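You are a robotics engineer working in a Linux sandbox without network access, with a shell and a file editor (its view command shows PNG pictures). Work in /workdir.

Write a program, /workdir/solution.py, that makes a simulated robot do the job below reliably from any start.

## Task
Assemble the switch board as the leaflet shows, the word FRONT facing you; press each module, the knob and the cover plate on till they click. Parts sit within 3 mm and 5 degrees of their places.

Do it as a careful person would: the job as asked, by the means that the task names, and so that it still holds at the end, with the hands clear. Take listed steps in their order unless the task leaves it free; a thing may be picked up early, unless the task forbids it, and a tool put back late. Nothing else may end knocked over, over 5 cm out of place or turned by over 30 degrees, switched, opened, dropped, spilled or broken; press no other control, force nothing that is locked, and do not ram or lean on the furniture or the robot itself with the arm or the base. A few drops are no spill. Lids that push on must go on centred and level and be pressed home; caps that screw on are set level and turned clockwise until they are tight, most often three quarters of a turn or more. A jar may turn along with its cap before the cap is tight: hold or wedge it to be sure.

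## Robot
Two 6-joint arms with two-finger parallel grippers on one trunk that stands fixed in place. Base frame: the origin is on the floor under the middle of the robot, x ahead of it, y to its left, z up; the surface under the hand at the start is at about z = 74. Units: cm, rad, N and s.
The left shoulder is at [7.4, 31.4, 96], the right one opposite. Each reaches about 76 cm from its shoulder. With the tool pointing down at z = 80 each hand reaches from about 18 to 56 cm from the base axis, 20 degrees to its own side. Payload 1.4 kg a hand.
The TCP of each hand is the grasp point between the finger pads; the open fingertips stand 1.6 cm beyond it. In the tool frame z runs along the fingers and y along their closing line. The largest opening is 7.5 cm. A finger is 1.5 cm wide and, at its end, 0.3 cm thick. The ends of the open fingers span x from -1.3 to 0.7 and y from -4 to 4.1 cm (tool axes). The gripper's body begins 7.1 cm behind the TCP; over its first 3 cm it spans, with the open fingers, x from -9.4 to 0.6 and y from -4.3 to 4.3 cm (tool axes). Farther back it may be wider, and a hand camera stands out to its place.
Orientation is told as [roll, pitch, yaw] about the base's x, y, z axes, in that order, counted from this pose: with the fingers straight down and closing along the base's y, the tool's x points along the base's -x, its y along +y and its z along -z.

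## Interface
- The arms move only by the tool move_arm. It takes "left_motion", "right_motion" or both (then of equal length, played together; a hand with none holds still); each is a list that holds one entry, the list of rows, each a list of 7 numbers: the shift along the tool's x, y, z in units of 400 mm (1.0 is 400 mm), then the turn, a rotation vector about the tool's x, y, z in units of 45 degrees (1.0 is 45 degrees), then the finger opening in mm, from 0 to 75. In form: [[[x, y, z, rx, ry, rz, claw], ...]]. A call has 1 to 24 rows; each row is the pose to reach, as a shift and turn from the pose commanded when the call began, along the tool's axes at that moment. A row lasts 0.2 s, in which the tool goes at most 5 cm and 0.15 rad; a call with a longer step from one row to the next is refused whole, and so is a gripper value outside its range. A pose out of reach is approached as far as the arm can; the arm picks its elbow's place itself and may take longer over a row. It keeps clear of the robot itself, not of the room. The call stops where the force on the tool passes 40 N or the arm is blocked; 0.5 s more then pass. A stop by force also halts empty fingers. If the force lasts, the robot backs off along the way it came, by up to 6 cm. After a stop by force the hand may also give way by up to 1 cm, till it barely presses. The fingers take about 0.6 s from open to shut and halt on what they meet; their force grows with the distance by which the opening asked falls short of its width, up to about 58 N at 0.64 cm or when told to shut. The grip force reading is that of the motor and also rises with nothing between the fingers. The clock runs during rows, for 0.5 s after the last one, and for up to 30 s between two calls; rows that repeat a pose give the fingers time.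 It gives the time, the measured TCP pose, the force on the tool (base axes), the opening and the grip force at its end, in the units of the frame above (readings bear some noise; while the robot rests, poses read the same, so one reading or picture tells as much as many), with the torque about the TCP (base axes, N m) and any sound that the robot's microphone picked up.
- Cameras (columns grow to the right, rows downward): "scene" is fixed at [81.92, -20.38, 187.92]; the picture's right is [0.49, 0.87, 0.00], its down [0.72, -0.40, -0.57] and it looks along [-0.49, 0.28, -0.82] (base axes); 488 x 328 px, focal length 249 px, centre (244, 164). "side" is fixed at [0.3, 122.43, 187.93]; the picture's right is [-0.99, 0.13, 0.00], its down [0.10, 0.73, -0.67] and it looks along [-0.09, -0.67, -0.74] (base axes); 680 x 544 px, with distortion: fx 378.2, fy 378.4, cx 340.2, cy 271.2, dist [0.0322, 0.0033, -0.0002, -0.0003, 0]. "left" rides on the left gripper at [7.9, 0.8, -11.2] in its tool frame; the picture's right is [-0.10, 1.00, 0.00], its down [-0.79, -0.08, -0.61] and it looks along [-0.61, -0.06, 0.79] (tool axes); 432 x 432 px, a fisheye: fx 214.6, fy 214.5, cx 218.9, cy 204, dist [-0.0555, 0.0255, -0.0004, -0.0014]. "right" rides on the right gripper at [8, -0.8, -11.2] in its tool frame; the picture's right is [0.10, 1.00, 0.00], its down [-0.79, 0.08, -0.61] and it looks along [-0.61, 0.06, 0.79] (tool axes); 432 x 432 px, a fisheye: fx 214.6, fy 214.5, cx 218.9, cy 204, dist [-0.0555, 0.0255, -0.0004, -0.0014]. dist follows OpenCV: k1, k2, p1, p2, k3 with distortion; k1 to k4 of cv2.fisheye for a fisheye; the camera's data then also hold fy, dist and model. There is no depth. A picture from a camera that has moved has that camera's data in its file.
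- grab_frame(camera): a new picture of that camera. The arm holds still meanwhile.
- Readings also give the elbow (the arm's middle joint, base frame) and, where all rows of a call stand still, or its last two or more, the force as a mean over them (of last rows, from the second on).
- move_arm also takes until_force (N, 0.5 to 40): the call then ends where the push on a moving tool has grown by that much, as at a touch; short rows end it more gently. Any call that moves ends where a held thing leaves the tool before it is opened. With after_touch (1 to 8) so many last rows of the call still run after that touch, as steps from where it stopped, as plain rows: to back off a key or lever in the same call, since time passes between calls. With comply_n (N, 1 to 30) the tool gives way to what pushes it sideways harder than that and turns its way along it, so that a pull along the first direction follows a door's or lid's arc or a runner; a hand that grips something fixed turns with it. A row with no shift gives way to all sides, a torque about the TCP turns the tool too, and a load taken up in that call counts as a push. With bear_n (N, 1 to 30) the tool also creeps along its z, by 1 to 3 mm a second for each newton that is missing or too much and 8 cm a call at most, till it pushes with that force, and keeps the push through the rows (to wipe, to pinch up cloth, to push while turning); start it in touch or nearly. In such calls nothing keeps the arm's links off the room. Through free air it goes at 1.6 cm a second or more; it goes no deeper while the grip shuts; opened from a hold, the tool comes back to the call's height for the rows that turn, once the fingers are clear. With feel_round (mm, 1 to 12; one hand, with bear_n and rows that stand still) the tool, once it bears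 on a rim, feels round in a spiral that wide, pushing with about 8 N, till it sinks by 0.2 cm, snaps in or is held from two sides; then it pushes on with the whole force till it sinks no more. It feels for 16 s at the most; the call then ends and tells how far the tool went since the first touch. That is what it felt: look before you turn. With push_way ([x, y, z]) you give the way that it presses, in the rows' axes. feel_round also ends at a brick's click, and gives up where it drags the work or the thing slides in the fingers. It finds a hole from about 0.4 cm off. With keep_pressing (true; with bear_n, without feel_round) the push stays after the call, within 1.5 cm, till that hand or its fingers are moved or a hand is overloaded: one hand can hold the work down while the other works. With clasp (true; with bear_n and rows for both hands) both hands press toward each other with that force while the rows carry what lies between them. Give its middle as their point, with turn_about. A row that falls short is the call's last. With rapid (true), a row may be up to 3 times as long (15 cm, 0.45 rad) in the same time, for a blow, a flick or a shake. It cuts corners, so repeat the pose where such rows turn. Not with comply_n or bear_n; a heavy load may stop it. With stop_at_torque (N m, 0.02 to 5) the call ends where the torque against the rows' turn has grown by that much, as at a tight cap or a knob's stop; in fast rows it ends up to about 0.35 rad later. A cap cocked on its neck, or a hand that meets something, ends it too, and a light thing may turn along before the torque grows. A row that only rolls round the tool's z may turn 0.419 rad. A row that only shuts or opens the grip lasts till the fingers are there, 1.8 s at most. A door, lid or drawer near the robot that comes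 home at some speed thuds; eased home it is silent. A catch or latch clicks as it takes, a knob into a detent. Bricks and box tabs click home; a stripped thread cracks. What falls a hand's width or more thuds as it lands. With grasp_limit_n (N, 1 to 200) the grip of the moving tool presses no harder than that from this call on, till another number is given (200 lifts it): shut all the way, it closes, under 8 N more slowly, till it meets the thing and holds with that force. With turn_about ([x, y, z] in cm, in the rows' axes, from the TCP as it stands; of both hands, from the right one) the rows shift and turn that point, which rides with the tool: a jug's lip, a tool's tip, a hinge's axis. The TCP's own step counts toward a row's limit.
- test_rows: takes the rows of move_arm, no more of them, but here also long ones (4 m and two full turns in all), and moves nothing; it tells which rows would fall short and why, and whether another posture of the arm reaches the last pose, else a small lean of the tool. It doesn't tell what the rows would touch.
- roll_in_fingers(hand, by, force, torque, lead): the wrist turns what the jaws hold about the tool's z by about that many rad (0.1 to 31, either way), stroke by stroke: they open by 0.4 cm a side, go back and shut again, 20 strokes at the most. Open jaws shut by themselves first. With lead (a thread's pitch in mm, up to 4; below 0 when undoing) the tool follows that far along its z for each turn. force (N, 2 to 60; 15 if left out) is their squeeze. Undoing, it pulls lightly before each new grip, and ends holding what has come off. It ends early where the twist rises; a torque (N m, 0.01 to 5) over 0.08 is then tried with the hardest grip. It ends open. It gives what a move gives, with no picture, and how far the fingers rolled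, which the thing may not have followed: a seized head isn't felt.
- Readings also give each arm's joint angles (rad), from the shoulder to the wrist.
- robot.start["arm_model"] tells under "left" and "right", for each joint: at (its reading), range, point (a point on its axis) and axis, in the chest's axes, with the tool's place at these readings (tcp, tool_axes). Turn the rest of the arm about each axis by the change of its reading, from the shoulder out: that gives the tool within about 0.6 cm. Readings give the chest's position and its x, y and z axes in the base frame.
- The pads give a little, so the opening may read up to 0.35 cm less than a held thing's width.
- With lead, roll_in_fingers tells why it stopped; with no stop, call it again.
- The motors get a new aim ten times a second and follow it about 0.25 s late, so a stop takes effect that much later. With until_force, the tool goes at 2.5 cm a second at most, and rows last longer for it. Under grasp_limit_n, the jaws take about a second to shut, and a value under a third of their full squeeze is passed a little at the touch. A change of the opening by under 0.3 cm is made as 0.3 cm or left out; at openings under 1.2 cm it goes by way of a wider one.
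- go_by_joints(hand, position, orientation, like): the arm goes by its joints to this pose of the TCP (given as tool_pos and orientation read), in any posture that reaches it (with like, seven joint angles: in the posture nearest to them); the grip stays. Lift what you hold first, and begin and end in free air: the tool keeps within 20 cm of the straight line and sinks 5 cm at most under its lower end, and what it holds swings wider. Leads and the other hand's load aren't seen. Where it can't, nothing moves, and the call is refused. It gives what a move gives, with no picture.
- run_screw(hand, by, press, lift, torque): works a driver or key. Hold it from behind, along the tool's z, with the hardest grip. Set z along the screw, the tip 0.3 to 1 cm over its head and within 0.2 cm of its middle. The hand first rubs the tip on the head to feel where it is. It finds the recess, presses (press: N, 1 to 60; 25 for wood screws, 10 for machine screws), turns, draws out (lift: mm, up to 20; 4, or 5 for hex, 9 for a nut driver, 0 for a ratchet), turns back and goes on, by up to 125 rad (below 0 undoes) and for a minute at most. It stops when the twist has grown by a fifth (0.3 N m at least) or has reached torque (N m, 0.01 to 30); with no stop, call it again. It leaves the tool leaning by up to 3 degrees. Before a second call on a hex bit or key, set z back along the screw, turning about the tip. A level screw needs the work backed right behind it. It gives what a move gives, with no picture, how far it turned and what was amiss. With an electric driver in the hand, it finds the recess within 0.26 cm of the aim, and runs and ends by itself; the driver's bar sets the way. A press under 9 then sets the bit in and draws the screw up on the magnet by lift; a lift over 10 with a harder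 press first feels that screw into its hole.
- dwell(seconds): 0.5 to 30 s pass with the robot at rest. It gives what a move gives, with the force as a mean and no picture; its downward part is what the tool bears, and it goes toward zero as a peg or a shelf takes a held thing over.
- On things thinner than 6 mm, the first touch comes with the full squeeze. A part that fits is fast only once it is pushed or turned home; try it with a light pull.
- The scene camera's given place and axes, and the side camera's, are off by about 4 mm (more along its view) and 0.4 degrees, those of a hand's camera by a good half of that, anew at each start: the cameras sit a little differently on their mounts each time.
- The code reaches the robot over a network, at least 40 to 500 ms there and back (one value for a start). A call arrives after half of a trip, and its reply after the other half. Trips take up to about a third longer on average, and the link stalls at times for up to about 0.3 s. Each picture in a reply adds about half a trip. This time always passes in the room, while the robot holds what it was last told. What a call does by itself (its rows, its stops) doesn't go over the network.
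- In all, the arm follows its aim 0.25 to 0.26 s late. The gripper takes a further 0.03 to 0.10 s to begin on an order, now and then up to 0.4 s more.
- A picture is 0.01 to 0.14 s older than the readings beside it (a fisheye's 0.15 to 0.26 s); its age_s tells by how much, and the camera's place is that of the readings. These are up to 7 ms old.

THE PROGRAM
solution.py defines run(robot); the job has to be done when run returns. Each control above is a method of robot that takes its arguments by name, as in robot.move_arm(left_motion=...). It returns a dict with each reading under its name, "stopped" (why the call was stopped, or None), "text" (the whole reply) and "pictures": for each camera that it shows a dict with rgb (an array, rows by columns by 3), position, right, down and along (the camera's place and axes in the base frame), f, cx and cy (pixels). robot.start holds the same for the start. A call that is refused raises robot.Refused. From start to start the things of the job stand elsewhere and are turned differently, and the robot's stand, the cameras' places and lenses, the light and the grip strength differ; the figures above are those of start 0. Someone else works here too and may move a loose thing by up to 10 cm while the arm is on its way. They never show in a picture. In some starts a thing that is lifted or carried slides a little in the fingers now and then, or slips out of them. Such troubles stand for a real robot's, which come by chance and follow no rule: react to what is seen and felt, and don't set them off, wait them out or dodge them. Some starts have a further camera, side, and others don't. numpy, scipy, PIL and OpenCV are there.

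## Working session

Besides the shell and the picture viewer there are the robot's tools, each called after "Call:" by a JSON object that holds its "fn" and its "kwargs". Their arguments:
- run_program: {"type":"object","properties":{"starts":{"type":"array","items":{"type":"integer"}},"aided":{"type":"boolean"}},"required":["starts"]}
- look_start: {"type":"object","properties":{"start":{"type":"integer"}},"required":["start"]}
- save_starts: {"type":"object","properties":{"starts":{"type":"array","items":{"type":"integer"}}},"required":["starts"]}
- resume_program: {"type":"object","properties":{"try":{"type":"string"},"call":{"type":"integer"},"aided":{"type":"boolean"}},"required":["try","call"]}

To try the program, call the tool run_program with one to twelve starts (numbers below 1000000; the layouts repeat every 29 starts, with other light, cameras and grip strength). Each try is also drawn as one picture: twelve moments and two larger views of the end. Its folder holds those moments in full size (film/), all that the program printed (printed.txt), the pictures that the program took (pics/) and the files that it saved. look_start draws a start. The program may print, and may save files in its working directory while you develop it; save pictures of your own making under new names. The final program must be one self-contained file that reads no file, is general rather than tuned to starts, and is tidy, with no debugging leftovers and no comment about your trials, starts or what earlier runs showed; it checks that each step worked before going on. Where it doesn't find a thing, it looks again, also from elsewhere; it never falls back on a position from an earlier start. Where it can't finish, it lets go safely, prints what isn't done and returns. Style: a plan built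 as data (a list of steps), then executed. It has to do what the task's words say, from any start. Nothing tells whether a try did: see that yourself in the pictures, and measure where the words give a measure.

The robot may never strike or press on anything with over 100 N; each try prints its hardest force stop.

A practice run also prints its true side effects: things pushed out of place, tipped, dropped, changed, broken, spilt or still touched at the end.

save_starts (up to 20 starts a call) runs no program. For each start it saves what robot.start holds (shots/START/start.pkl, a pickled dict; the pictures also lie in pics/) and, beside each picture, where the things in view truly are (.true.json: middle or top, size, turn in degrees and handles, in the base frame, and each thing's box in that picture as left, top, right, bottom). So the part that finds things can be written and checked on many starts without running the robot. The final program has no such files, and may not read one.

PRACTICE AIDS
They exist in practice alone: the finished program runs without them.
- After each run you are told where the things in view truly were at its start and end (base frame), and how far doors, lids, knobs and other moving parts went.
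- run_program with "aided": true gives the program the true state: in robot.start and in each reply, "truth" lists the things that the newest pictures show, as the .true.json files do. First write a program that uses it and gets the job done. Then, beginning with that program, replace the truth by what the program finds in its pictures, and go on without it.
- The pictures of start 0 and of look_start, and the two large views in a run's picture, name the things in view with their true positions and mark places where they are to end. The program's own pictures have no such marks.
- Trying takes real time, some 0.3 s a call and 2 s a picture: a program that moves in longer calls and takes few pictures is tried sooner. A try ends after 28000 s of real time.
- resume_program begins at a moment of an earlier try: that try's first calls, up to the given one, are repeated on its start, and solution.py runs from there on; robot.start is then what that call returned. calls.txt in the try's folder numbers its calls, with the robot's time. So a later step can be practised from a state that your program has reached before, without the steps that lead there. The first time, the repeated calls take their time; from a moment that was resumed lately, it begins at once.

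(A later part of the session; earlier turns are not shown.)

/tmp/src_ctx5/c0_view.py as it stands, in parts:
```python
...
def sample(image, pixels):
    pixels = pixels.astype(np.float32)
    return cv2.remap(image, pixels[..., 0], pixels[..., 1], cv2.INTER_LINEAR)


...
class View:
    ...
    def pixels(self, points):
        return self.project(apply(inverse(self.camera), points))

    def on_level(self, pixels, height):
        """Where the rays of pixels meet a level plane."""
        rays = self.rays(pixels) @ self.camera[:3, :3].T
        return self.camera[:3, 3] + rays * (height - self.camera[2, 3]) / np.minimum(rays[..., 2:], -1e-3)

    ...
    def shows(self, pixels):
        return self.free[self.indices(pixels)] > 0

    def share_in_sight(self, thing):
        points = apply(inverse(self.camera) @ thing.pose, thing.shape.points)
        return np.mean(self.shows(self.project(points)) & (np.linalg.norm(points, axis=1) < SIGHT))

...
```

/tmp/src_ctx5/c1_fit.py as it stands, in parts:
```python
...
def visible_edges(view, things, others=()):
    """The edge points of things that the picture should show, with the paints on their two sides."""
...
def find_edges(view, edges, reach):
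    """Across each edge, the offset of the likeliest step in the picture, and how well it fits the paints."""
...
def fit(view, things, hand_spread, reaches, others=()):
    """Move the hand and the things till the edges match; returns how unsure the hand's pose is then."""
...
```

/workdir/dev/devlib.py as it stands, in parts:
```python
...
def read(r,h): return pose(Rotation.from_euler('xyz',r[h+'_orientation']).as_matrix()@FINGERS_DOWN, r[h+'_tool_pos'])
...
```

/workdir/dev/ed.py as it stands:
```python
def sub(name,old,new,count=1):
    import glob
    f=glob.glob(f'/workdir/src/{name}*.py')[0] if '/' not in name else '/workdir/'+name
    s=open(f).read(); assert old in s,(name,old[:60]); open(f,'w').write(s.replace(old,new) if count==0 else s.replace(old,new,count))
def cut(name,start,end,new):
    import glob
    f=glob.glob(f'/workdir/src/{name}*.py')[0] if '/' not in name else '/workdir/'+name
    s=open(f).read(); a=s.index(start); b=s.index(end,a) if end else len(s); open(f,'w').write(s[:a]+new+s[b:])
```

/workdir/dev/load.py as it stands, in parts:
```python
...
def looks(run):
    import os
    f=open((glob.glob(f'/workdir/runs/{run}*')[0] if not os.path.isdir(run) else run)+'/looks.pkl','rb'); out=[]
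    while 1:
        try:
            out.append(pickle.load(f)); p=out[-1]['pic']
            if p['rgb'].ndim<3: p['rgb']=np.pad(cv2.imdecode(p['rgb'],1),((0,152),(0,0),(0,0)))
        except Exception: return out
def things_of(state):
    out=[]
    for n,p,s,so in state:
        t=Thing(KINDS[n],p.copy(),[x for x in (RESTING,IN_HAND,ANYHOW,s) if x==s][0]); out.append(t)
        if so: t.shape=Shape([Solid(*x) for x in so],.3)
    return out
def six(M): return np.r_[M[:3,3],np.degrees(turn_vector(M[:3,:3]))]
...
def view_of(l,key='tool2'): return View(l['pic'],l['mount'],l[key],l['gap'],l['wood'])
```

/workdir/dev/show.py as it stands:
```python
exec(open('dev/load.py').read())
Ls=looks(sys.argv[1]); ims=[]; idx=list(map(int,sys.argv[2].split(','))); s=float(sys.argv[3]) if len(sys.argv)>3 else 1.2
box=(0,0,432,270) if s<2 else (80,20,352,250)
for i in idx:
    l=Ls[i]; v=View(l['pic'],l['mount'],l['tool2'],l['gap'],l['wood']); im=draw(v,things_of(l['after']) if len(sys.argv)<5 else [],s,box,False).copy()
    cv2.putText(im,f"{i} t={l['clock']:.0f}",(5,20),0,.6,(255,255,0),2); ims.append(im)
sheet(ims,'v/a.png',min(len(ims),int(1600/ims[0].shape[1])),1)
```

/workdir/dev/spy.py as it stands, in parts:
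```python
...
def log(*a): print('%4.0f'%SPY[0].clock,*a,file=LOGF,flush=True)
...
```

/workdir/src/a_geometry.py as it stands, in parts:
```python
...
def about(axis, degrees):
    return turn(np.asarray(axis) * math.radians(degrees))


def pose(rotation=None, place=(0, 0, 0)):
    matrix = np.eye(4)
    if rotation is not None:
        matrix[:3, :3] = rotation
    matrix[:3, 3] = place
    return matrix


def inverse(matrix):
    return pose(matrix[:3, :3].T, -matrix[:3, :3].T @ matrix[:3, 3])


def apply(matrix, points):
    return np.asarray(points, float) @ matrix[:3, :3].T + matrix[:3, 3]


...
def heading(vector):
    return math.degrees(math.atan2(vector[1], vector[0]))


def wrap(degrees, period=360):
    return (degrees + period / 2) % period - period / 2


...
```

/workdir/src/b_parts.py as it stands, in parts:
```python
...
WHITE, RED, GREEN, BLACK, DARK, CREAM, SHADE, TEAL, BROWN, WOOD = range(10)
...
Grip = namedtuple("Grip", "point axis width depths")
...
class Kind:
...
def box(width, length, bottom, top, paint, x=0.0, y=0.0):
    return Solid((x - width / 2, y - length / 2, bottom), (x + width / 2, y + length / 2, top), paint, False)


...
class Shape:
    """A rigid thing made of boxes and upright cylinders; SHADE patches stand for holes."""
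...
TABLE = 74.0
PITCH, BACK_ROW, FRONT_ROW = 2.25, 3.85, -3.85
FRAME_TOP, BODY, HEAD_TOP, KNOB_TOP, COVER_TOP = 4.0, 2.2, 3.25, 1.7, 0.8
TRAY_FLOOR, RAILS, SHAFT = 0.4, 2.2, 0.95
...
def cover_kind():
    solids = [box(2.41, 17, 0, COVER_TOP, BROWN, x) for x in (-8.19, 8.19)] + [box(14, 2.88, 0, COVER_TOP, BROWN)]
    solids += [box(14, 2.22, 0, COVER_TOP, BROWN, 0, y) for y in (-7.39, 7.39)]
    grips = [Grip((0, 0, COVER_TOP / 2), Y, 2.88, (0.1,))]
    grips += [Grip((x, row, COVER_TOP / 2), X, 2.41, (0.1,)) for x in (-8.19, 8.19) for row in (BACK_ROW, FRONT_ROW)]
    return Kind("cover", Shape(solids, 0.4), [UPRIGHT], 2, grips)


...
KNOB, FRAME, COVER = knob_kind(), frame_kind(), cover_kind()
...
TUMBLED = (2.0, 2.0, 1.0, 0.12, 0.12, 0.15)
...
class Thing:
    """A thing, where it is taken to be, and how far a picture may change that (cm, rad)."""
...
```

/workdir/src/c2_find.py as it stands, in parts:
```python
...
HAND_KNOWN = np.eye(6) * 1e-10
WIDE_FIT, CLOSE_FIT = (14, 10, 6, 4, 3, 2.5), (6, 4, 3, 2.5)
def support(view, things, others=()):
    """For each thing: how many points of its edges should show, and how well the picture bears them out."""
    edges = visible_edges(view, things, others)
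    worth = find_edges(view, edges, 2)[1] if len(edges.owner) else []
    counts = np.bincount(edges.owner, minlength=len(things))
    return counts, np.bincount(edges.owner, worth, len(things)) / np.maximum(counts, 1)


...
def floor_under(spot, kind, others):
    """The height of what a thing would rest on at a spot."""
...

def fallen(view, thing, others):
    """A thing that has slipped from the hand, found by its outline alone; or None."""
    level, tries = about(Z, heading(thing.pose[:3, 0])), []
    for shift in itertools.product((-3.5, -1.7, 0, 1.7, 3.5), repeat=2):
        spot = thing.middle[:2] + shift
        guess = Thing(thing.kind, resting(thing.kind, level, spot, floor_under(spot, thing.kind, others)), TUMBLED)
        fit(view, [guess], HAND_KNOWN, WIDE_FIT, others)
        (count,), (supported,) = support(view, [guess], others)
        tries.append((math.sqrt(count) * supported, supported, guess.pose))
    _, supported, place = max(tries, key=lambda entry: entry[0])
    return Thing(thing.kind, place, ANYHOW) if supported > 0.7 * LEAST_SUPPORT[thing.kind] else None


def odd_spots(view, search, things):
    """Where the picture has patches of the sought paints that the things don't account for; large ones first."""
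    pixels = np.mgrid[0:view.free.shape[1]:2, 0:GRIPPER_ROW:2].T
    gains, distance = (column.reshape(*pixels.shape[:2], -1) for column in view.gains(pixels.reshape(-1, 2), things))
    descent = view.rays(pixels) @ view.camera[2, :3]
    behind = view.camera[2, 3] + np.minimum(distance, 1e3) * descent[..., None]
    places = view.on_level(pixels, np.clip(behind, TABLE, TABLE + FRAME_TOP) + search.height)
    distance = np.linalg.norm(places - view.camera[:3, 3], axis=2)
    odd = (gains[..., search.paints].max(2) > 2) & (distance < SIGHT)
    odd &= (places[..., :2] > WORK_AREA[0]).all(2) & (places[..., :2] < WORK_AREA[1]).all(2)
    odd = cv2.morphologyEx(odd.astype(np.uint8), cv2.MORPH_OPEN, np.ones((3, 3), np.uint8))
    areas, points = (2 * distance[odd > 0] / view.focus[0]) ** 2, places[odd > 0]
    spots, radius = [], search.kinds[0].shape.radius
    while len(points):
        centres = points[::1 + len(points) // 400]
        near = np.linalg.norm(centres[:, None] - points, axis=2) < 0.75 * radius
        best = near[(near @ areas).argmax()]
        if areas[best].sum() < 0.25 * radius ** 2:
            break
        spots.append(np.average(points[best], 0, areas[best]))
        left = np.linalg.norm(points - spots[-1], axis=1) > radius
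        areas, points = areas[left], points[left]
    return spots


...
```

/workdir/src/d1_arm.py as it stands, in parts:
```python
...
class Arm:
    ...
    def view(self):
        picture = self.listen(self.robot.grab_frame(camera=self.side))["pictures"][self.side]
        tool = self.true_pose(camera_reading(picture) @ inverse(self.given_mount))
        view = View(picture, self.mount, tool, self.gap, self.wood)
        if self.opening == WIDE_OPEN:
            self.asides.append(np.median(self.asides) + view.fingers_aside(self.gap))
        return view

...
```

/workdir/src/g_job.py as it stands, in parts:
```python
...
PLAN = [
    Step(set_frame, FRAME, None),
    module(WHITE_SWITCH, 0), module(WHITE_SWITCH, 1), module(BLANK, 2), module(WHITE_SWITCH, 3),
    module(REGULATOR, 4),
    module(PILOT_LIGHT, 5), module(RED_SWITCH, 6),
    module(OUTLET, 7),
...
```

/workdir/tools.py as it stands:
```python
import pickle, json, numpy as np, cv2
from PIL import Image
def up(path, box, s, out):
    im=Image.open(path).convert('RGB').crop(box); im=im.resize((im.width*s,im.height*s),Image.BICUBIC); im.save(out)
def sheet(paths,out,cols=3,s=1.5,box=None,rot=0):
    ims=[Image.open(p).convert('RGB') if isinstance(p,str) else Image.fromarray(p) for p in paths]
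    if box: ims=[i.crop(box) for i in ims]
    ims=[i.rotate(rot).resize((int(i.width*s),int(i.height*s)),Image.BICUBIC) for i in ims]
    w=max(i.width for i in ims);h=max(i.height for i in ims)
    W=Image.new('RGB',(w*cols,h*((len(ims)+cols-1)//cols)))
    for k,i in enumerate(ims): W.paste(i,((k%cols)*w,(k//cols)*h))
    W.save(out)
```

```bash
cd /workdir && sed -E 's/ +/ /g' runs/039*/log.txt | cut -c1-170 | head -50
```

```text
 0 pick? cover [ 58.3 -24.5 76.6] up [-0. -0. 1.] right tilt -10 w 2.41 open 4.6 merit 11.6 [ 34. -28.] #0 call 0
1173 True 2.48 [-0.14 -0.12 -0.19 0.34 0.24 -0.46]
1188 pick? cover [ 34.1 -27.9 74.4] up [-0. -0. 1.] right tilt -0 w 2.88 open 5.1 merit 5.2 last #7 call 23
1204 True 2.92 [ 0.05 0.04 0.16 0.34 -1.01 -0.1 ]
1210 #11 true [ 0.21 -0.3 4.1 ] yaw 0.0 tilt 2 [81.7, 83.3] est [ 0.07 -0.29 4. ] [ 0.7 0.8 -0.1]
1218 #12 true [-0.61 0.79 4.7 ] yaw 0.0 tilt 12 [80.4, 85.8] est [-0.68 0.84 4.6 ] [-11.5 -3.8 -0.4]
1221 #13 true [-0.31 0.59 3.9 ] yaw 0.0 tilt 13 [79.4, 85.2] est [-0.29 0.56 3.85] [-11.4 -4.4 -0.6]
1225 #14 true [-0.31 0.59 3.5 ] yaw 0.0 tilt 13 [78.8, 84.9] est [-0.42 0.54 3.42] [-11.7 -6.1 -0.1]
1229 #15 true [-0.21 0.6 2.4 ] yaw 0.0 tilt 13 [77.9, 83.8] est [-0.23 0.6 2.31] [-12.7 -4.9 -0.7]
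1233 #16 true [0.09 0.6 2.3 ] yaw 0.0 tilt 13 [78.0, 83.4] est [0.04 0.59 2.16] [-12.6 -3.5 -0.5]
1238 #17 true [0.19 0.6 1.8 ] yaw 0.0 tilt 11 [77.9, 82.5] est [0.18 0.66 1.67] [-12. 1.1 0.4]
1242 #18 true [0.2 0.1 1.8] yaw 0.0 tilt 11 [78.0, 82.3] est [0.18 0.06 1.69] [-10.9 1. 0.2]
1242 #19 true [0.2 0.1 1.8] yaw 0.0 tilt 11 [78.0, 82.3] est [0.19 0.05 1.69] [-10.9 1. 0.2]
1250 off#19 [0. 0. 0.6 0. 0. 0. ]
1265 call 61 stopped in row 4 (right hand): the arm was blocked (hand on something outside); the commanded pose is now the measured one ['stopped in row 4 (right hand): t
1265 TROUBLE the right arm was stopped short
1266 press 0 7 [ 0.5 0.36 -0.33 -0.64 1.33 -0.1 ]
1268 #20 true [0.1 0. 0.6] yaw 0.0 tilt 4 [77.9, 80.1] est [ 0.08 -0.12 0.68] [0.3 4.1 0.1]
1268 TROUBLE the cover did not click
1268 RESULT the cover did not click
```

```bash
cd /workdir && python3 - <<'E'
exec(open('dev/load.py').read())
Ls=looks('039'); ims=[]
for i,z in ((19,1.05),(20,1.05)):
    l=Ls[i]; v=view_of(l); T={t.kind:t for t in things_of(l['after'])}; P=T[FRAME].pose@PLAN[-1].place
    u,w=np.meshgrid(np.linspace(10,-10,700),np.linspace(-11,7,630)); G=np.stack([w,-u,0*u+z],-1)
    px=v.pixels(apply(P,G)).astype(np.float32); ims.append(cv2.remap(v.rgb,px[...,0],px[...,1],cv2.INTER_CUBIC))
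sheet(ims,'v/a.png',2,1)
E
```

```text
(no output)
```

View /workdir/v/a.png

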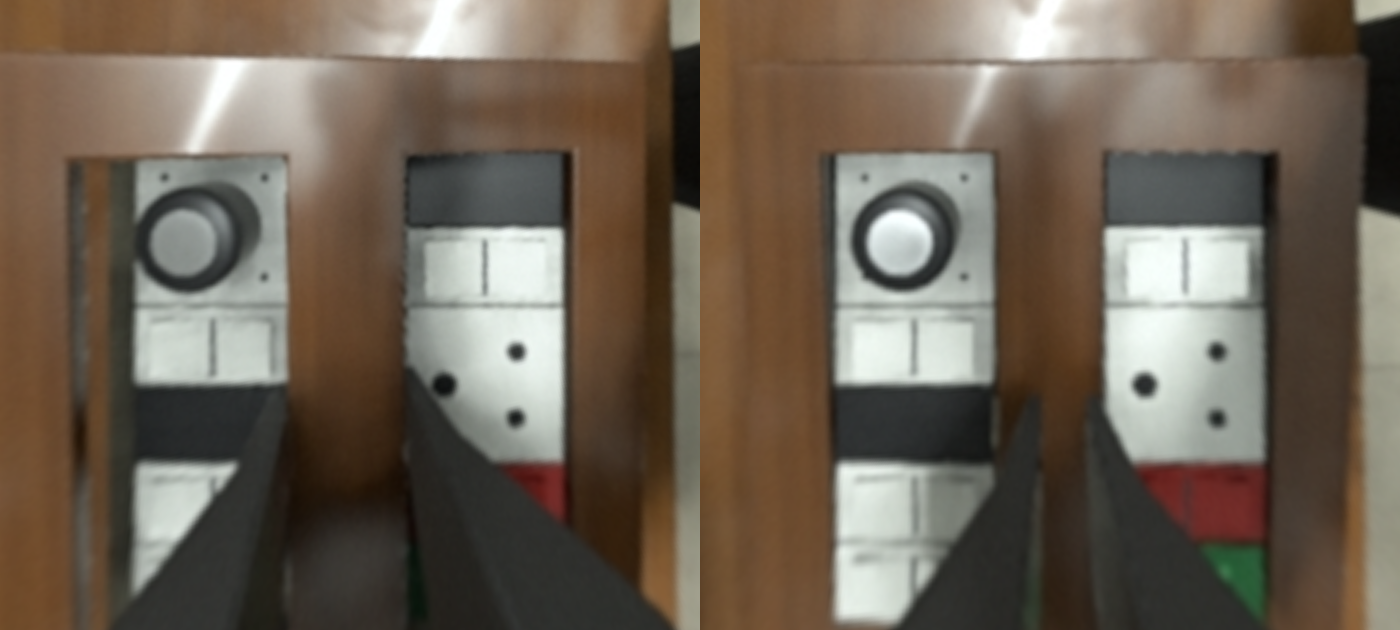

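```bash
cd /workdir && sed -n 1,75p src/c0_view.py; cat > dev/covm.py <<'E'
exec(open('dev/load.py').read())
def mk(hx,y0,y1,ox=9.4,oy=8.5):
    s=[box(ox-hx,2*oy,0,.8,BROWN,sx*(ox+hx)/2) for sx in (-1,1)]+[box(2*hx,2*y0,0,.8,BROWN)]+[box(2*hx,oy-y1,0,.8,BROWN,0,sy*(oy+y1)/2) for sy in (-1,1)]
    return Shape(s,.4)
res={}
for run in ('035_start203','035_start216','035_start217','035_start218','035_start242','035_start244'):
    Ls=looks(run); idx=[i for i,l in enumerate(Ls) if l['held'] is not None and l['before'][l['held']][0]=='cover'][0]
    for i in (idx-3,idx-2):
        v=view_of(Ls[i]); T=things_of(Ls[i]['after']); c=[t for t in T if t.kind is COVER][0]; o=[t for t in T if t is not c]
        c.slack=(.5,.5,.01,.003,.003,.1); fit(v,[c],np.diag([1e-6,1e-6,1,1e-2,1e-2,1e-6]),CLOSE_FIT,o)
        e=visible_edges(v,[c],o); off,w=find_edges(v,e,3); tp=v.on_level(e.pixels+e.normals*off[:,None],c.pose[2,3]+.8); loc=apply(inverse(c.pose),tp); top=(e.points[:,2]>.79)&(w>.3)
        row=[]
        for ax,val in ((0,-9.4),(0,-6.985),(0,6.985),(0,9.4),(1,-8.5),(1,-6.28),(1,-1.44),(1,1.44),(1,6.28),(1,8.5)):
            m=top&(np.abs(e.points[:,ax]-val)<.03); row.append(np.median(loc[m,ax]) if m.sum()>4 else np.nan)
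        print(run[-3:],np.round(row,2))
E
python3 dev/covm.py
```

```text
# ---------------------------------------------------------------- pictures

FINGER = [(-0.7, 1.6, 0.3), (-2.1, 0.1, 0.8), (-3.5, -1.4, 1.35), (-5.3, -3.4, 2.6), (-9.6, -5.0, 3.0), (-9.6, -8, 3.0)]
FINGER_FRONT, FINGERTIP, PADS = 0.65, 1.6, (0, 0, 1.1)
GRIPPER_ROW, SIGHT = 268, 47.0

# For each paint: the share, mean and spread of its tones in light, shade and gloss, measured from the table's tone.
PAINT_TONES = {
    WHITE: [(0.76, (-0.31, 0.30, 0.65), (0.03, 0.035, 0.28)), (0.18, (-0.32, 0.29, 0.05), (0.035, 0.03, 0.26)),
            (0.06, (-0.2, 0.19, -0.1), (0.07, 0.06, 0.4))],
    RED: [(0.74, (0.78, 0.23, -0.46), (0.12, 0.05, 0.38)), (0.26, (0.48, 0.30, -0.31), (0.18, 0.05, 0.5))],
    GREEN: [(0.9, (-1.15, -0.20, -0.15), (0.15, 0.07, 0.4)), (0.1, (-0.66, 0.10, 0.5), (0.16, 0.12, 0.35))],
    BLACK: [(0.5, (-0.32, 0.35, -0.52), (0.03, 0.033, 0.38)), (0.22, (-0.54, 0.39, -1.45), (0.15, 0.05, 0.33)),
            (0.2, (-0.13, 0.18, -1.2), (0.09, 0.07, 0.38)), (0.08, (-0.315, 0.335, 0.35), (0.02, 0.025, 0.35))],
    DARK: [(0.58, (-0.33, 0.36, -0.16), (0.03, 0.033, 0.32)), (0.24, (-0.41, 0.37, -1.15), (0.08, 0.05, 0.35)),
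           (0.18, (-0.17, 0.23, -0.95), (0.07, 0.06, 0.3))],
    CREAM: [(0.92, (-0.28, 0.23, 0.76), (0.025, 0.033, 0.18)), (0.08, (-0.27, 0.19, 0.35), (0.03, 0.03, 0.2))],
    SHADE: [(0.75, (-0.24, 0.16, -0.22), (0.04, 0.04, 0.28)), (0.1, (-0.23, 0.13, -0.6), (0.05, 0.04, 0.32)),
            (0.15, (-0.11, 0.07, -0.22), (0.03, 0.03, 0.25))],
    TEAL: [(0.62, (-0.71, 0.40, -0.32), (0.06, 0.03, 0.25)), (0.26, (-0.54, 0.38, 0.01), (0.06, 0.03, 0.24)),
           (0.12, (-0.65, 0.37, -0.9), (0.12, 0.05, 0.28))],
    BROWN: [(0.8, (0.0, 0.01, -0.33), (0.04, 0.055, 0.22)), (0.2, (-0.12, 0.18, 0.1), (0.07, 0.07, 0.3))],
    WOOD: [(0.7, (0.02, -0.03, -0.12), (0.04, 0.07, 0.25)), (0.14, (-0.09, 0.16, 0.25), (0.04, 0.04, 0.18)),
           (0.1, (-0.20, 0.27, 0.63), (0.04, 0.04, 0.2)), (0.06, (0.03, -0.03, -0.7), (0.045, 0.06, 0.28))],
}


def finger_sections(gap, side):
    """The corners of a finger's cross-sections, from its tip to its root."""
    return np.array([[(x, side * (gap / 2 + y), z) for x in (back, FINGER_FRONT) for y in (0, thickness)]
                     for back, z, thickness in FINGER])


def sample(image, pixels):
    pixels = pixels.astype(np.float32)
    return cv2.remap(image, pixels[..., 0], pixels[..., 1], cv2.INTER_LINEAR)


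def tones(rgb):
    """Redness, blueness and brightness, all logarithmic."""
    levels = np.log(rgb + np.float32(6))
    return np.dstack([levels[..., 0] - levels[..., 1], levels[..., 2] - levels[..., 1], levels.mean(2)])


def wood_tone(picture):
    """The tone of the table in a picture: the measure for that camera's colours."""
    every = tones(picture["rgb"][:GRIPPER_ROW]).reshape(-1, 3)
    return np.median(every[(every[:, 0] > 0.15) & (every[:, 1] < -0.1)], axis=0)


def paint_odds(tone):
    """For each pixel, how likely each paint is, as a share of the likeliest one."""
    odds = np.full((*tone.shape[:2], len(PAINT_TONES)), 0.02, np.float32)
    for paint, clusters in PAINT_TONES.items():
        for share, mean, spread in clusters:
            squares = np.square((tone - np.float32(mean)) / np.float32(spread)) @ np.ones(3, np.float32)
            odds[..., paint] += share / math.prod(spread) * np.exp(-0.5 * np.minimum(squares, 80))
    return odds / odds.max(2, keepdims=True)


def camera_reading(picture):
    return pose(square(np.array([picture["right"], picture["down"], picture["along"]]).T), picture["position"])


class View:
    """A picture of a hand's camera, and the true pose of that hand as far as it is known."""

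    def __init__(self, picture, mount, tool, gap, wood):
        self.rgb = picture["rgb"]
        self.focus = np.array([picture["f"], picture["fy"]])
        self.centre = np.array([picture["cx"], picture["cy"]])
        self.lens = [*picture["dist"][::-1], 1]
        self.mount, self.tool = mount, tool
        self.image = cv2.GaussianBlur(self.rgb.astype(np.float32), (0, 0), 0.6)
203 [-9.41 -6.91   nan  9.41 -8.45   nan -1.47  1.48   nan  8.5 ]
203 [-9.4  -6.87   nan  9.42 -8.49   nan -1.48  1.46   nan  8.49]
216 [-9.4  -6.86   nan  9.46 -8.49   nan -1.47  1.47   nan  8.5 ]
216 [-9.4  -6.86   nan  9.41 -8.49   nan -1.47  1.46   nan  8.49]
217 [-9.41 -6.84   nan  9.45 -8.5    nan -1.45  1.46   nan  8.48]
217 [-9.4  -6.86   nan  9.43 -8.49   nan -1.45  1.44   nan  8.48]
218 [-9.41 -6.89   nan  9.43 -8.49   nan -1.48  1.46   nan  8.48]
218 [-9.4  -6.86   nan  9.42 -8.49   nan -1.51  1.45   nan  8.49]
242 [-9.4  -6.85   nan  9.47 -8.49   nan -1.48  1.45   nan  8.49]
242 [-9.4    nan   nan  9.42 -8.49   nan -1.49  1.45   nan  8.49]
244 [-9.4  -6.87   nan  9.43 -8.49   nan -1.45  1.45   nan  8.49]
244 [-9.4  -6.85   nan   nan -8.5    nan -1.47  1.44   nan  8.5 ]
```

```bash
cd /workdir && sed -n 75,170p src/c0_view.py; python3 dev/show.py 038 27,28,29,30,31,32 1.2; python3 - <<'E'
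exec(open('dev/load.py').read())
Ls=looks('038')
for i in list(range(4,11))+list(range(24,31)):
    l=Ls[i]; T=things_of(l['after']); c=[t for t in T if t.kind is COVER]
    print(i,six(l['tool2'])[:3],c and (six(c[0].pose)[[0,1,2,5]],support(view_of(l),c,[t for t in T if t not in c])))
E
```

```text
        self.image = cv2.GaussianBlur(self.rgb.astype(np.float32), (0, 0), 0.6)
        self.free = self.free_pixels(gap)
        self.odds = paint_odds(tones(self.image) - wood)
        self.scores = np.log(self.odds + 0.03) * self.free[..., None]

    @property
    def camera(self):
        return self.tool @ self.mount

    def project(self, points):
        """The pixels of points in the camera's frame."""
        off_axis = np.hypot(points[..., 0], points[..., 1]) + 1e-9
        angle = np.arctan2(off_axis, points[..., 2])
        scale = angle * np.polyval(self.lens, angle ** 2) / off_axis
        return points[..., :2] * scale[..., None] * self.focus + self.centre

    def rays(self, pixels):
        offset = (pixels - self.centre) / self.focus
        angle = bent = np.linalg.norm(offset, axis=-1) + 1e-9
        for _ in range(3):
            angle = bent / np.polyval(self.lens, angle ** 2)
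        return np.concatenate([offset * (np.sin(angle) / bent)[..., None], np.cos(angle)[..., None]], -1)

    def pixels(self, points):
        return self.project(apply(inverse(self.camera), points))

    def on_level(self, pixels, height):
        """Where the rays of pixels meet a level plane."""
        rays = self.rays(pixels) @ self.camera[:3, :3].T
        return self.camera[:3, 3] + rays * (height - self.camera[2, 3]) / np.minimum(rays[..., 2:], -1e-3)

    def free_pixels(self, gap):
        """The part of the picture that lies within the lens and beside the fingers."""
        free = np.zeros(self.rgb.shape[:2], np.uint8)
        cv2.circle(free, np.rint(self.centre).astype(int), 226, 1, -1)
        free[:3] = free[GRIPPER_ROW:] = free[:, 0] = free[:, -1] = 0
        for side in (-1, 1):
            corners = np.rint(self.project(apply(inverse(self.mount), finger_sections(gap, side)))).astype(np.int32)
            for pair in zip(corners, corners[1:]):
                cv2.fillConvexPoly(free, cv2.convexHull(np.vstack(pair)), 0)
        return cv2.erode(free, np.ones((7, 7), np.uint8)).astype(np.float32)

    def fingers_aside(self, gap):
        """How far along their closing line the open fingers stand from where the camera's mount has them."""
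        shifts, found = np.linspace(-0.8, 0.8, 65), []
        for side in (-1, 1):
            edge = np.linspace(*finger_sections(gap, side)[[0, 2], 0], 24)
            pixels = self.project(apply(inverse(self.mount), edge + shifts[:, None, None] * Y))
            contrast = np.linalg.norm(sample(self.image, pixels + (1, 0)) - sample(self.image, pixels - (1, 0)), axis=2)
            found.append(shifts[np.sqrt(contrast).sum(1).argmax()])
        return np.mean(found)

    def indices(self, pixels):
        column, row = np.moveaxis(np.clip(np.rint(pixels).astype(int), 0, len(self.free) - 1), -1, 0)
        return row, column

    def shows(self, pixels):
        return self.free[self.indices(pixels)] > 0

    def share_in_sight(self, thing):
        points = apply(inverse(self.camera) @ thing.pose, thing.shape.points)
        return np.mean(self.shows(self.project(points)) & (np.linalg.norm(points, axis=1) < SIGHT))

    def overlooks(self, thing):
        """Whether the picture shows a thing well enough, and enough from above, to tell what it is."""
        return self.share_in_sight(thing) > 0.6 and unit(self.camera[:3, 3] - thing.middle)[2] > 0.5

    def gains(self, pixels, things):
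        """How much better each paint would explain pixels than the things do, and how far off these are."""
        distance, _, paint, _ = self.cast(things, self.rays(pixels))
        row, column = self.indices(pixels)
        return self.scores[row, column] - self.scores[row, column, paint][:, None], distance

    def cast(self, things, rays):
        """For each ray: the distance, the thing, the paint and the face that it meets."""
        distance = np.full(len(rays), np.inf)
        who, paint, face = (np.full(len(rays), value) for value in (-1, WOOD, -1))
        for number, thing in enumerate(things):
            camera = inverse(thing.pose) @ self.camera
            local, middle = rays @ camera[:3, :3].T, thing.shape.middle - camera[:3, 3]
            near = np.flatnonzero(middle @ middle - (local @ middle) ** 2 < thing.shape.radius ** 2)
            if len(near):
                length, solid, axis = thing.shape.cast(camera[:3, 3], local[near])
                first = length < distance[near]
                near, solid = near[first], solid[first]
                distance[near], who[near] = length[first], number
                paint[near], face[near] = thing.shape.paint[solid], axis[first]
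        paint[(paint == CREAM) & (face != 2)] = SHADE
        return distance, who, paint, face
4 [ 52.64 -32.41  82.05] (array([ 57.09, -24.45,  80.21,  88.49]), (array([221]), array([0.44])))
5 [ 42.11 -32.26  78.94] (array([ 33.98, -28.  ,  77.26, 179.89]), (array([220]), array([0.46])))
6 [ 41.94 -32.12  80.25] (array([ 34.07, -27.92,  74.01, 179.55]), (array([303]), array([0.35])))
7 [ 34.09 -27.98  80.06] (array([ 33.73, -27.81,  74.01, 179.68]), (array([287]), array([0.32])))
8 [ 33.72 -27.82  79.19] (array([ 33.74, -27.77,  74.01, 179.7 ]), (array([279]), array([0.36])))
9 [ 33.67 -27.78  75.61] (array([ 33.74, -27.77,  74.01, 179.7 ]), (array([245]), array([0.27])))
10 [ 33.38 -27.75  80.21] (array([ 33.45, -27.68,  78.7 , 179.64]), (array([220]), array([0.39])))
24 [ 33.66 -27.74  79.01] (array([ 33.78, -27.88,  77.55,  -0.21]), (array([220]), array([0.34])))
25 [ 33.7  -27.73  80.82] (array([ 33.81, -27.78,  74.01,  -0.9 ]), (array([285]), array([0.33])))
26 [ 33.9  -27.84  80.19] (array([ 33.72, -27.83,  74.01,  -1.13]), (array([288]), array([0.35])))
27 [ 33.7  -27.88  79.05] (array([ 33.66, -27.81,  74.01,  -1.18]), (array([280]), array([0.35])))
28 [ 33.53 -27.86  75.64] (array([ 33.73, -27.79,  74.01,  -0.84]), (array([243]), array([0.34])))
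29 [ 33.24 -28.01  80.34] []
30 [ 31.63 -31.9   89.66] []
```

View /workdir/v/a.png

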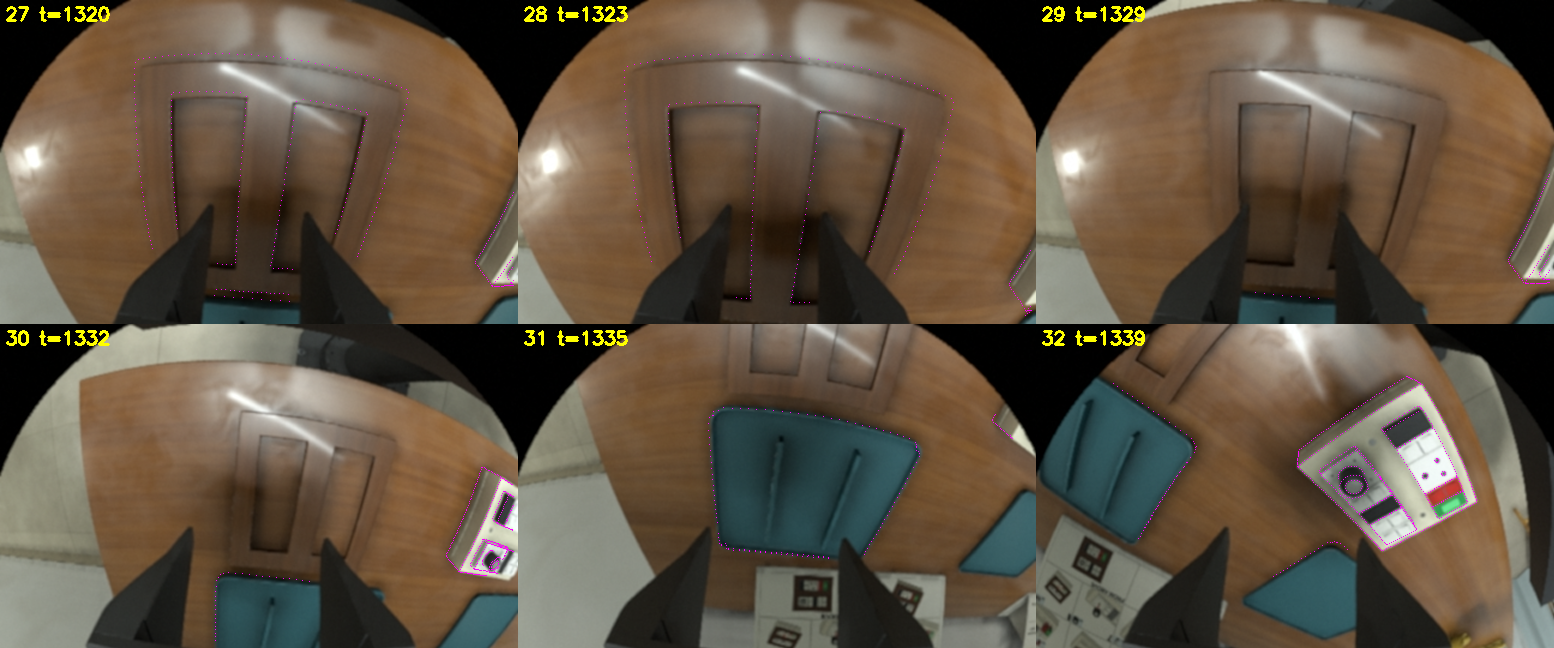

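```bash
cd /workdir && python3 - <<'E'
exec(open('/workdir/dev/ed.py').read())
cut('b_parts','    solids = [box(2.41, 17','    return Kind("cover"','''    solids = [box(2.53, 17, 0, COVER_TOP, BROWN, x) for x in (-8.135, 8.135)] + [box(13.8, 2.96, 0, COVER_TOP, BROWN)]
    solids += [box(13.8, 2.28, 0, COVER_TOP, BROWN, 0, y) for y in (-7.36, 7.36)]
    grips = [Grip((0, 0, COVER_TOP / 2), Y, 2.96, (0.1,))]
    grips += [Grip((x, row, COVER_TOP / 2), X, 2.53, (0.1,)) for x in (-8.135, 8.135) for row in (BACK_ROW, FRONT_ROW)]
''')
cut('c2_find','def fallen(','def odd_spots','''def outline_matches(view, floor, cell=0.25):
    """The poses of the cover on a floor in which its outline lies best on the picture's edges, the best first."""
    marks, reach = [np.zeros((81, 81), np.float32) for _ in range(2)], cell * np.arange(-120, 121)
    for solid in COVER.shape.solids:
        corners = (np.rint(np.array(corner[:2]) / cell).astype(int) + 40 for corner in (solid.low, solid.high))
        cv2.rectangle(marks[0], *corners, 1, -1)
    marks = [np.abs(slope) for slope in np.gradient(marks[0])]
    middle, found = view.on_level(view.centre - (0, 70), floor), []
    for yaw in range(0, 180, 3):
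        plane = pose(about(Z, yaw), middle)
        pixels = view.pixels(apply(plane, np.stack(np.meshgrid(reach, reach, COVER_TOP), -1)[:, :, 0]))
        slopes = [np.linalg.norm(slope, axis=2) for slope in np.gradient(np.log(sample(view.image, pixels) + 6), axis=(0, 1))]
        across = (slopes[0] - slopes[1]) / (slopes[0] + slopes[1] + 0.04) * view.shows(pixels)
        _, total, _, place = cv2.minMaxLoc(cv2.matchTemplate(across, marks[0] - marks[1], cv2.TM_CCORR))
        found.append((total, plane @ pose(None, (*reach[np.add(place, 40)], 0))))
    return [place for _, place in sorted(found, key=lambda entry: -entry[0])]


def by_outline(view, others):
    """The cover, which has nearly the table's colour, found by its outline alone; or None."""
    tries = []
    for floor in TABLE + np.array([0, RAILS, FRAME_TOP + 0.6]):
        for place in outline_matches(view, floor)[:3]:
            if abs(floor_under(place[:3, 3], COVER, others) - floor) < 2.1:
                guess = Thing(COVER, place, TUMBLED)
                fit(view, [guess], HAND_KNOWN, WIDE_FIT[1:], others)
                (count,), (supported,) = support(view, [guess], others)
                tries.append((math.sqrt(count) * supported, supported, guess.pose))
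    merit, supported, place = max(tries, key=lambda entry: entry[0], default=(0, 0, None))
    return merit, supported, place


''')
E
grep -l fallen runs/*/log.txt; cat > dev/outl.py <<'E'
exec(open('dev/load.py').read())
import time
for arg in sys.argv[1:]:
    run,idx=arg.split(':'); Ls=looks(run)
    for i in eval(idx):
        l=Ls[i]; v=view_of(l); T=things_of(l['after']); c=[t for t in T if t.kind is COVER]; o=[t for t in T if t not in c]; t0=time.time()
        m,s,p=by_outline(v,o)
        print(run[-6:],i,'%.1f %.2f'%(m,s),'' if p is None else (p[:3,3].round(1),round(wrap(heading(p[:3,0]),180)),'tilt %.0f'%math.degrees(math.acos(p[2,2])),'share %.2f'%v.share_in_sight(Thing(COVER,p))),'| had',c and c[0].pose[:3,3].round(1),'%.1fs'%(time.time()-t0))
E
python3 dev/outl.py '038:[6,7,*range(29,41)]'
```

```text
runs/031_start138/log.txt
runs/033_start210/log.txt
038 6 1.2 0.08 (array([ 57.7, -23.6,  76.2]), -1, 'tilt 5', 'share 0.71') | had [ 34.1 -27.9  74. ] 1.4s
038 7 5.9 0.35 (array([ 33.7, -27.7,  74.5]), 1, 'tilt 4', 'share 0.78') | had [ 33.7 -27.8  74. ] 1.4s
038 29 6.9 0.40 (array([ 33.7, -26.2,  74.2]), 1, 'tilt 3', 'share 0.73') | had [] 1.4s
038 30 9.3 0.44 (array([ 33.7, -26.2,  74. ]), 0, 'tilt 0', 'share 0.92') | had [] 1.4s
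038 31 1.8 0.09 (array([ 53.5, -28.4,  76.1]), -3, 'tilt 4', 'share 0.99') | had [] 1.5s
038 32 3.2 0.18 (array([30.5,  4.4, 79.1]), -1, 'tilt 1', 'share 0.97') | had [] 1.5s
038 33 8.7 0.52 (array([ 33.6, -26.7,  74.2]), 0, 'tilt 1', 'share 0.69') | had [] 1.4s
038 34 3.1 0.16 (array([30.4,  5. , 78.7]), 89, 'tilt 2', 'share 0.98') | had [] 1.6s
038 35 2.1 0.11 (array([52.3, 29.4, 74.3]), -89, 'tilt 1', 'share 1.00') | had [] 1.4s
038 36 2.0 0.27 (array([82.6,  4.3, 73.9]), 3, 'tilt 2', 'share 0.14') | had [] 1.3s
038 37 3.4 0.16 (array([27.2, 24.4, 74. ]), -90, 'tilt 3', 'share 1.00') | had [] 1.5s
038 38 2.5 0.13 (array([52.6, 23.3, 76.3]), 3, 'tilt 4', 'share 0.95') | had [] 1.6s
038 39 8.6 0.44 (array([ 33.7, -26.2,  74.1]), 0, 'tilt 1', 'share 0.94') | had [] 1.5s
038 40 1.6 0.08 (array([ 53.2, -27. ,  76.6]), -2, 'tilt 1', 'share 1.00') | had [] 1.5s
```

```bash
cd /workdir && grep -A4 -E "fallen" runs/031*/log.txt runs/033_start210/log.txt | sed -E 's/ +/ /g' | cut -c1-220; grep -B3 -A3 "cover slipped" runs/02[5-9]*/log.txt runs/030*/log.txt | sed -E 's/ +/ /g' | grep -E "RECOVER|look" | cut -c1-140; python3 dev/show.py 038 6,7 1.2
```

```text
runs/031_start138/log.txt:1167 fallen [32.82 7.44 83.35 1.08 0.68 89.1 ] (array([32.49, 7.51, 79.87, -6.49, 5.31, 89.1 ]), (array([322]), array([0.55])))
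runs/031_start138/log.txt-1167 TROUBLE the cover slipped out of the fingers
runs/031_start138/log.txt-1167 RECOVER #5 call 21
runs/031_start138/log.txt-1172 off#4 [ 1.35 -1.15 1.82 -0.57 7.12 -0.08]
runs/031_start138/log.txt-1172 pick? cover [32.5 7.6 80.3] up [-0.1 -0. 1. ] right tilt -2 w 2.88 open 5.1 merit 11.2 [ 29.31 -28. ] #5 call 22
--
runs/031_start138/log.txt:1225 fallen [ 29.88 -21.94 80.82 -1.26 -0. -57.18] (array([ 29.72, -23.53, 74.6 , 0.59, -6.35, -64.19]), (array([278]), array([0.37])))
runs/031_start138/log.txt-1225 TROUBLE the cover slipped out of the fingers
runs/031_start138/log.txt-1229 pick? cover [ 29.7 -23.5 75. ] up [0.1 0.1 1. ] right tilt 5 w 2.88 open 5.1 merit 6.2 last #16 call 53
runs/031_start138/log.txt-1252 True 2.93 [-0.06 -0.05 -0.04 -0.54 0.65 -0.15]
runs/031_start138/log.txt-1264 DROP (8.0, -18.0, 0.0)
runs/031_start138/log.txt:1268 fallen [ 39.05 -12.17 82.55 -1.12 1.1 88.69] (array([ 39.19, -12.75, 73.93, -2.15, -4.25, 92.77]), (array([376]), array([0.42])))
runs/031_start138/log.txt-1268 TROUBLE the cover slipped out of the fingers
runs/031_start138/log.txt-1268 RECOVER #22 call 73
runs/031_start138/log.txt-1272 pick? cover [ 39.2 -12.8 74.3] up [ 0. -0.1 1. ] right tilt -4 w 2.41 open 4.6 merit 11.8 [ 29.5 -28. ] #22 call 74
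runs/031_start138/log.txt-1291 False 4.65 
--
runs/033_start210/log.txt:1377 fallen [31.92 5.05 83.05 -0.14 0.3 89.59] (array([31.68, 1.91, 79.77, 1.84, -0.13, 90.36]), (array([313]), array([0.56])))
runs/033_start210/log.txt-1377 TROUBLE the cover slipped out of the fingers
runs/033_start210/log.txt-1382 off#224 [-4.52 -0.55 1.67 1.21 -2. 0.72]
runs/033_start210/log.txt-1382 pick? cover [31.7 1.9 80.2] up [0. 0. 1.] right tilt 1 w 2.41 open 4.6 merit 11.7 [ 29.06 -28. ] #225 call 683
runs/033_start210/log.txt-1400 True 2.47 [ 0.11 -0.04 0.06 0.36 0.19 0.4 ]
runs/027_start138/log.txt-1163 RECOVER #5 call 17
runs/030_start138/log.txt-1168 RECOVER #5 call 20
runs/030_start138/log.txt-1184 look#5 hand 0.1 0.2 -frame[31. 6.]
```

```bash
cd /workdir && python3 dev/outl.py '031:[5,6,16,17,22,23]' '033_start210:[225,226]' '030:range(5,12)' '027:range(5,12)' | sed 's/array//; s/np.float64//'; python3 dev/outl.py '035_start242:range(0,180,5)' | awk '{print $3,$4,$0}' | sort -rn | head -8 | cut -c1-150
```

```text
031 5 10.0 0.56 (([32.4,  7.6, 79.9]), 89, 'tilt 8', 'share 0.77') | had [32.4  7.6 79.9] 1.5s
031 6 9.6 0.51 (([32.4,  7.7, 79.7]), 90, 'tilt 7', 'share 0.76') | had [32.4  7.6 79.9] 1.5s
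031 16 5.5 0.33 (([ 29.9, -23.7,  74.7]), -66, 'tilt 2', 'share 0.76') | had [ 29.9 -23.6  74.7] 1.4s
031 17 5.3 0.32 (([ 29.9, -23.7,  74.6]), -66, 'tilt 3', 'share 0.75') | had [ 29.9 -23.6  74.6] 1.5s
031 22 8.5 0.46 (([ 39.2, -12.6,  74.1]), -86, 'tilt 2', 'share 0.89') | had [ 39.1 -12.7  74.2] 1.5s
031 23 8.0 0.44 (([ 39.2, -12.7,  74.2]), -84, 'tilt 2', 'share 0.83') | had [ 39.1 -12.6  74.2] 1.5s
art210 225 12.6 0.63 (([31.6,  1.8, 79.1]), -90, 'tilt 1', 'share 0.97') | had [31.7  1.8 79.2] 1.6s
art210 226 11.4 0.61 (([31.7,  1.8, 79.1]), -90, 'tilt 1', 'share 0.93') | had [31.6  1.9 79.2] 1.7s
030 5 4.8 0.23 (([24.8,  4.8, 74.7]), 89, 'tilt 5', 'share 0.97') | had [] 1.5s
030 6 4.0 0.20 (([33.7, 11.2, 74.1]), 86, 'tilt 3', 'share 0.90') | had [] 1.4s
030 7 5.2 0.34 (([34. ,  5. , 74.5]), 88, 'tilt 6', 'share 0.50') | had [] 1.5s
030 8 2.1 0.22 (([76.7, 12.3, 73.9]), 1, 'tilt 0', 'share 0.24') | had [] 1.5s
030 9 4.7 0.24 (([33.5, 12.1, 74.4]), -4, 'tilt 2', 'share 0.95') | had [] 1.4s
030 10 2.8 0.19 (([74.5, 11.3, 73.8]), -89, 'tilt 1', 'share 0.61') | had [] 1.3s
030 11 4.2 0.22 (([58.7, 39.5, 74.2]), -90, 'tilt 5', 'share 0.99') | had [] 1.4s
5.3 0.31 art242 5 5.3 0.31 (array([52.5, -5.5, 79.4]), -80, 'tilt 3', 'share 0.81') | had [ 53.1 -31.1  76.2] 1.6s
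4.5 0.24 art242 110 4.5 0.24 (array([23.1, 24. , 74.1]), 89, 'tilt 7', 'share 0.78') | had [ 53.2 -30.9  76.2] 1.4s
4.3 0.26 art242 60 4.3 0.26 (array([31.2, 17.4, 73.7]), 2, 'tilt 5', 'share 0.96') | had [ 53.2 -30.9  76.2] 1.5s
4.2 0.33 art242 150 4.2 0.33 (array([50.7, 26.2, 74.1]), 4, 'tilt 8', 'share 0.51') | had [ 53.2 -30.9  76.2] 1.6s
4.1 0.29 art242 65 4.1 0.29 (array([48.6, 26.6, 76.2]), 4, 'tilt 6', 'share 0.48') | had [ 53.2 -30.9  76.2] 1.5s
4.0 0.22 art242 30 4.0 0.22 (array([31.4, 24.8, 74. ]), -87, 'tilt 2', 'share 0.88') | had [ 53.2 -30.9  76.2] 1.4s
3.9 0.24 art242 100 3.9 0.24 (array([31.1, 20.3, 73.5]), 2, 'tilt 5', 'share 0.94') | had [ 53.2 -30.9  76.2] 1.5s
3.8 0.27 art242 0 3.8 0.27 (array([56.4,  0.7, 76. ]), 16, 'tilt 3', 'share 0.86') | had [] 1.7sTraceback (most recent call last):
  File "/workdir/dev/outl.py", line 6, in <module>
    l=Ls[i]; v=view_of(l); T=things_of(l['after']); c=[t for t in T if t.kind is COVER]; o=[t for t in T if t not in c]; t0=time.time()
      ~~^^^
IndexError: list index out of range
```

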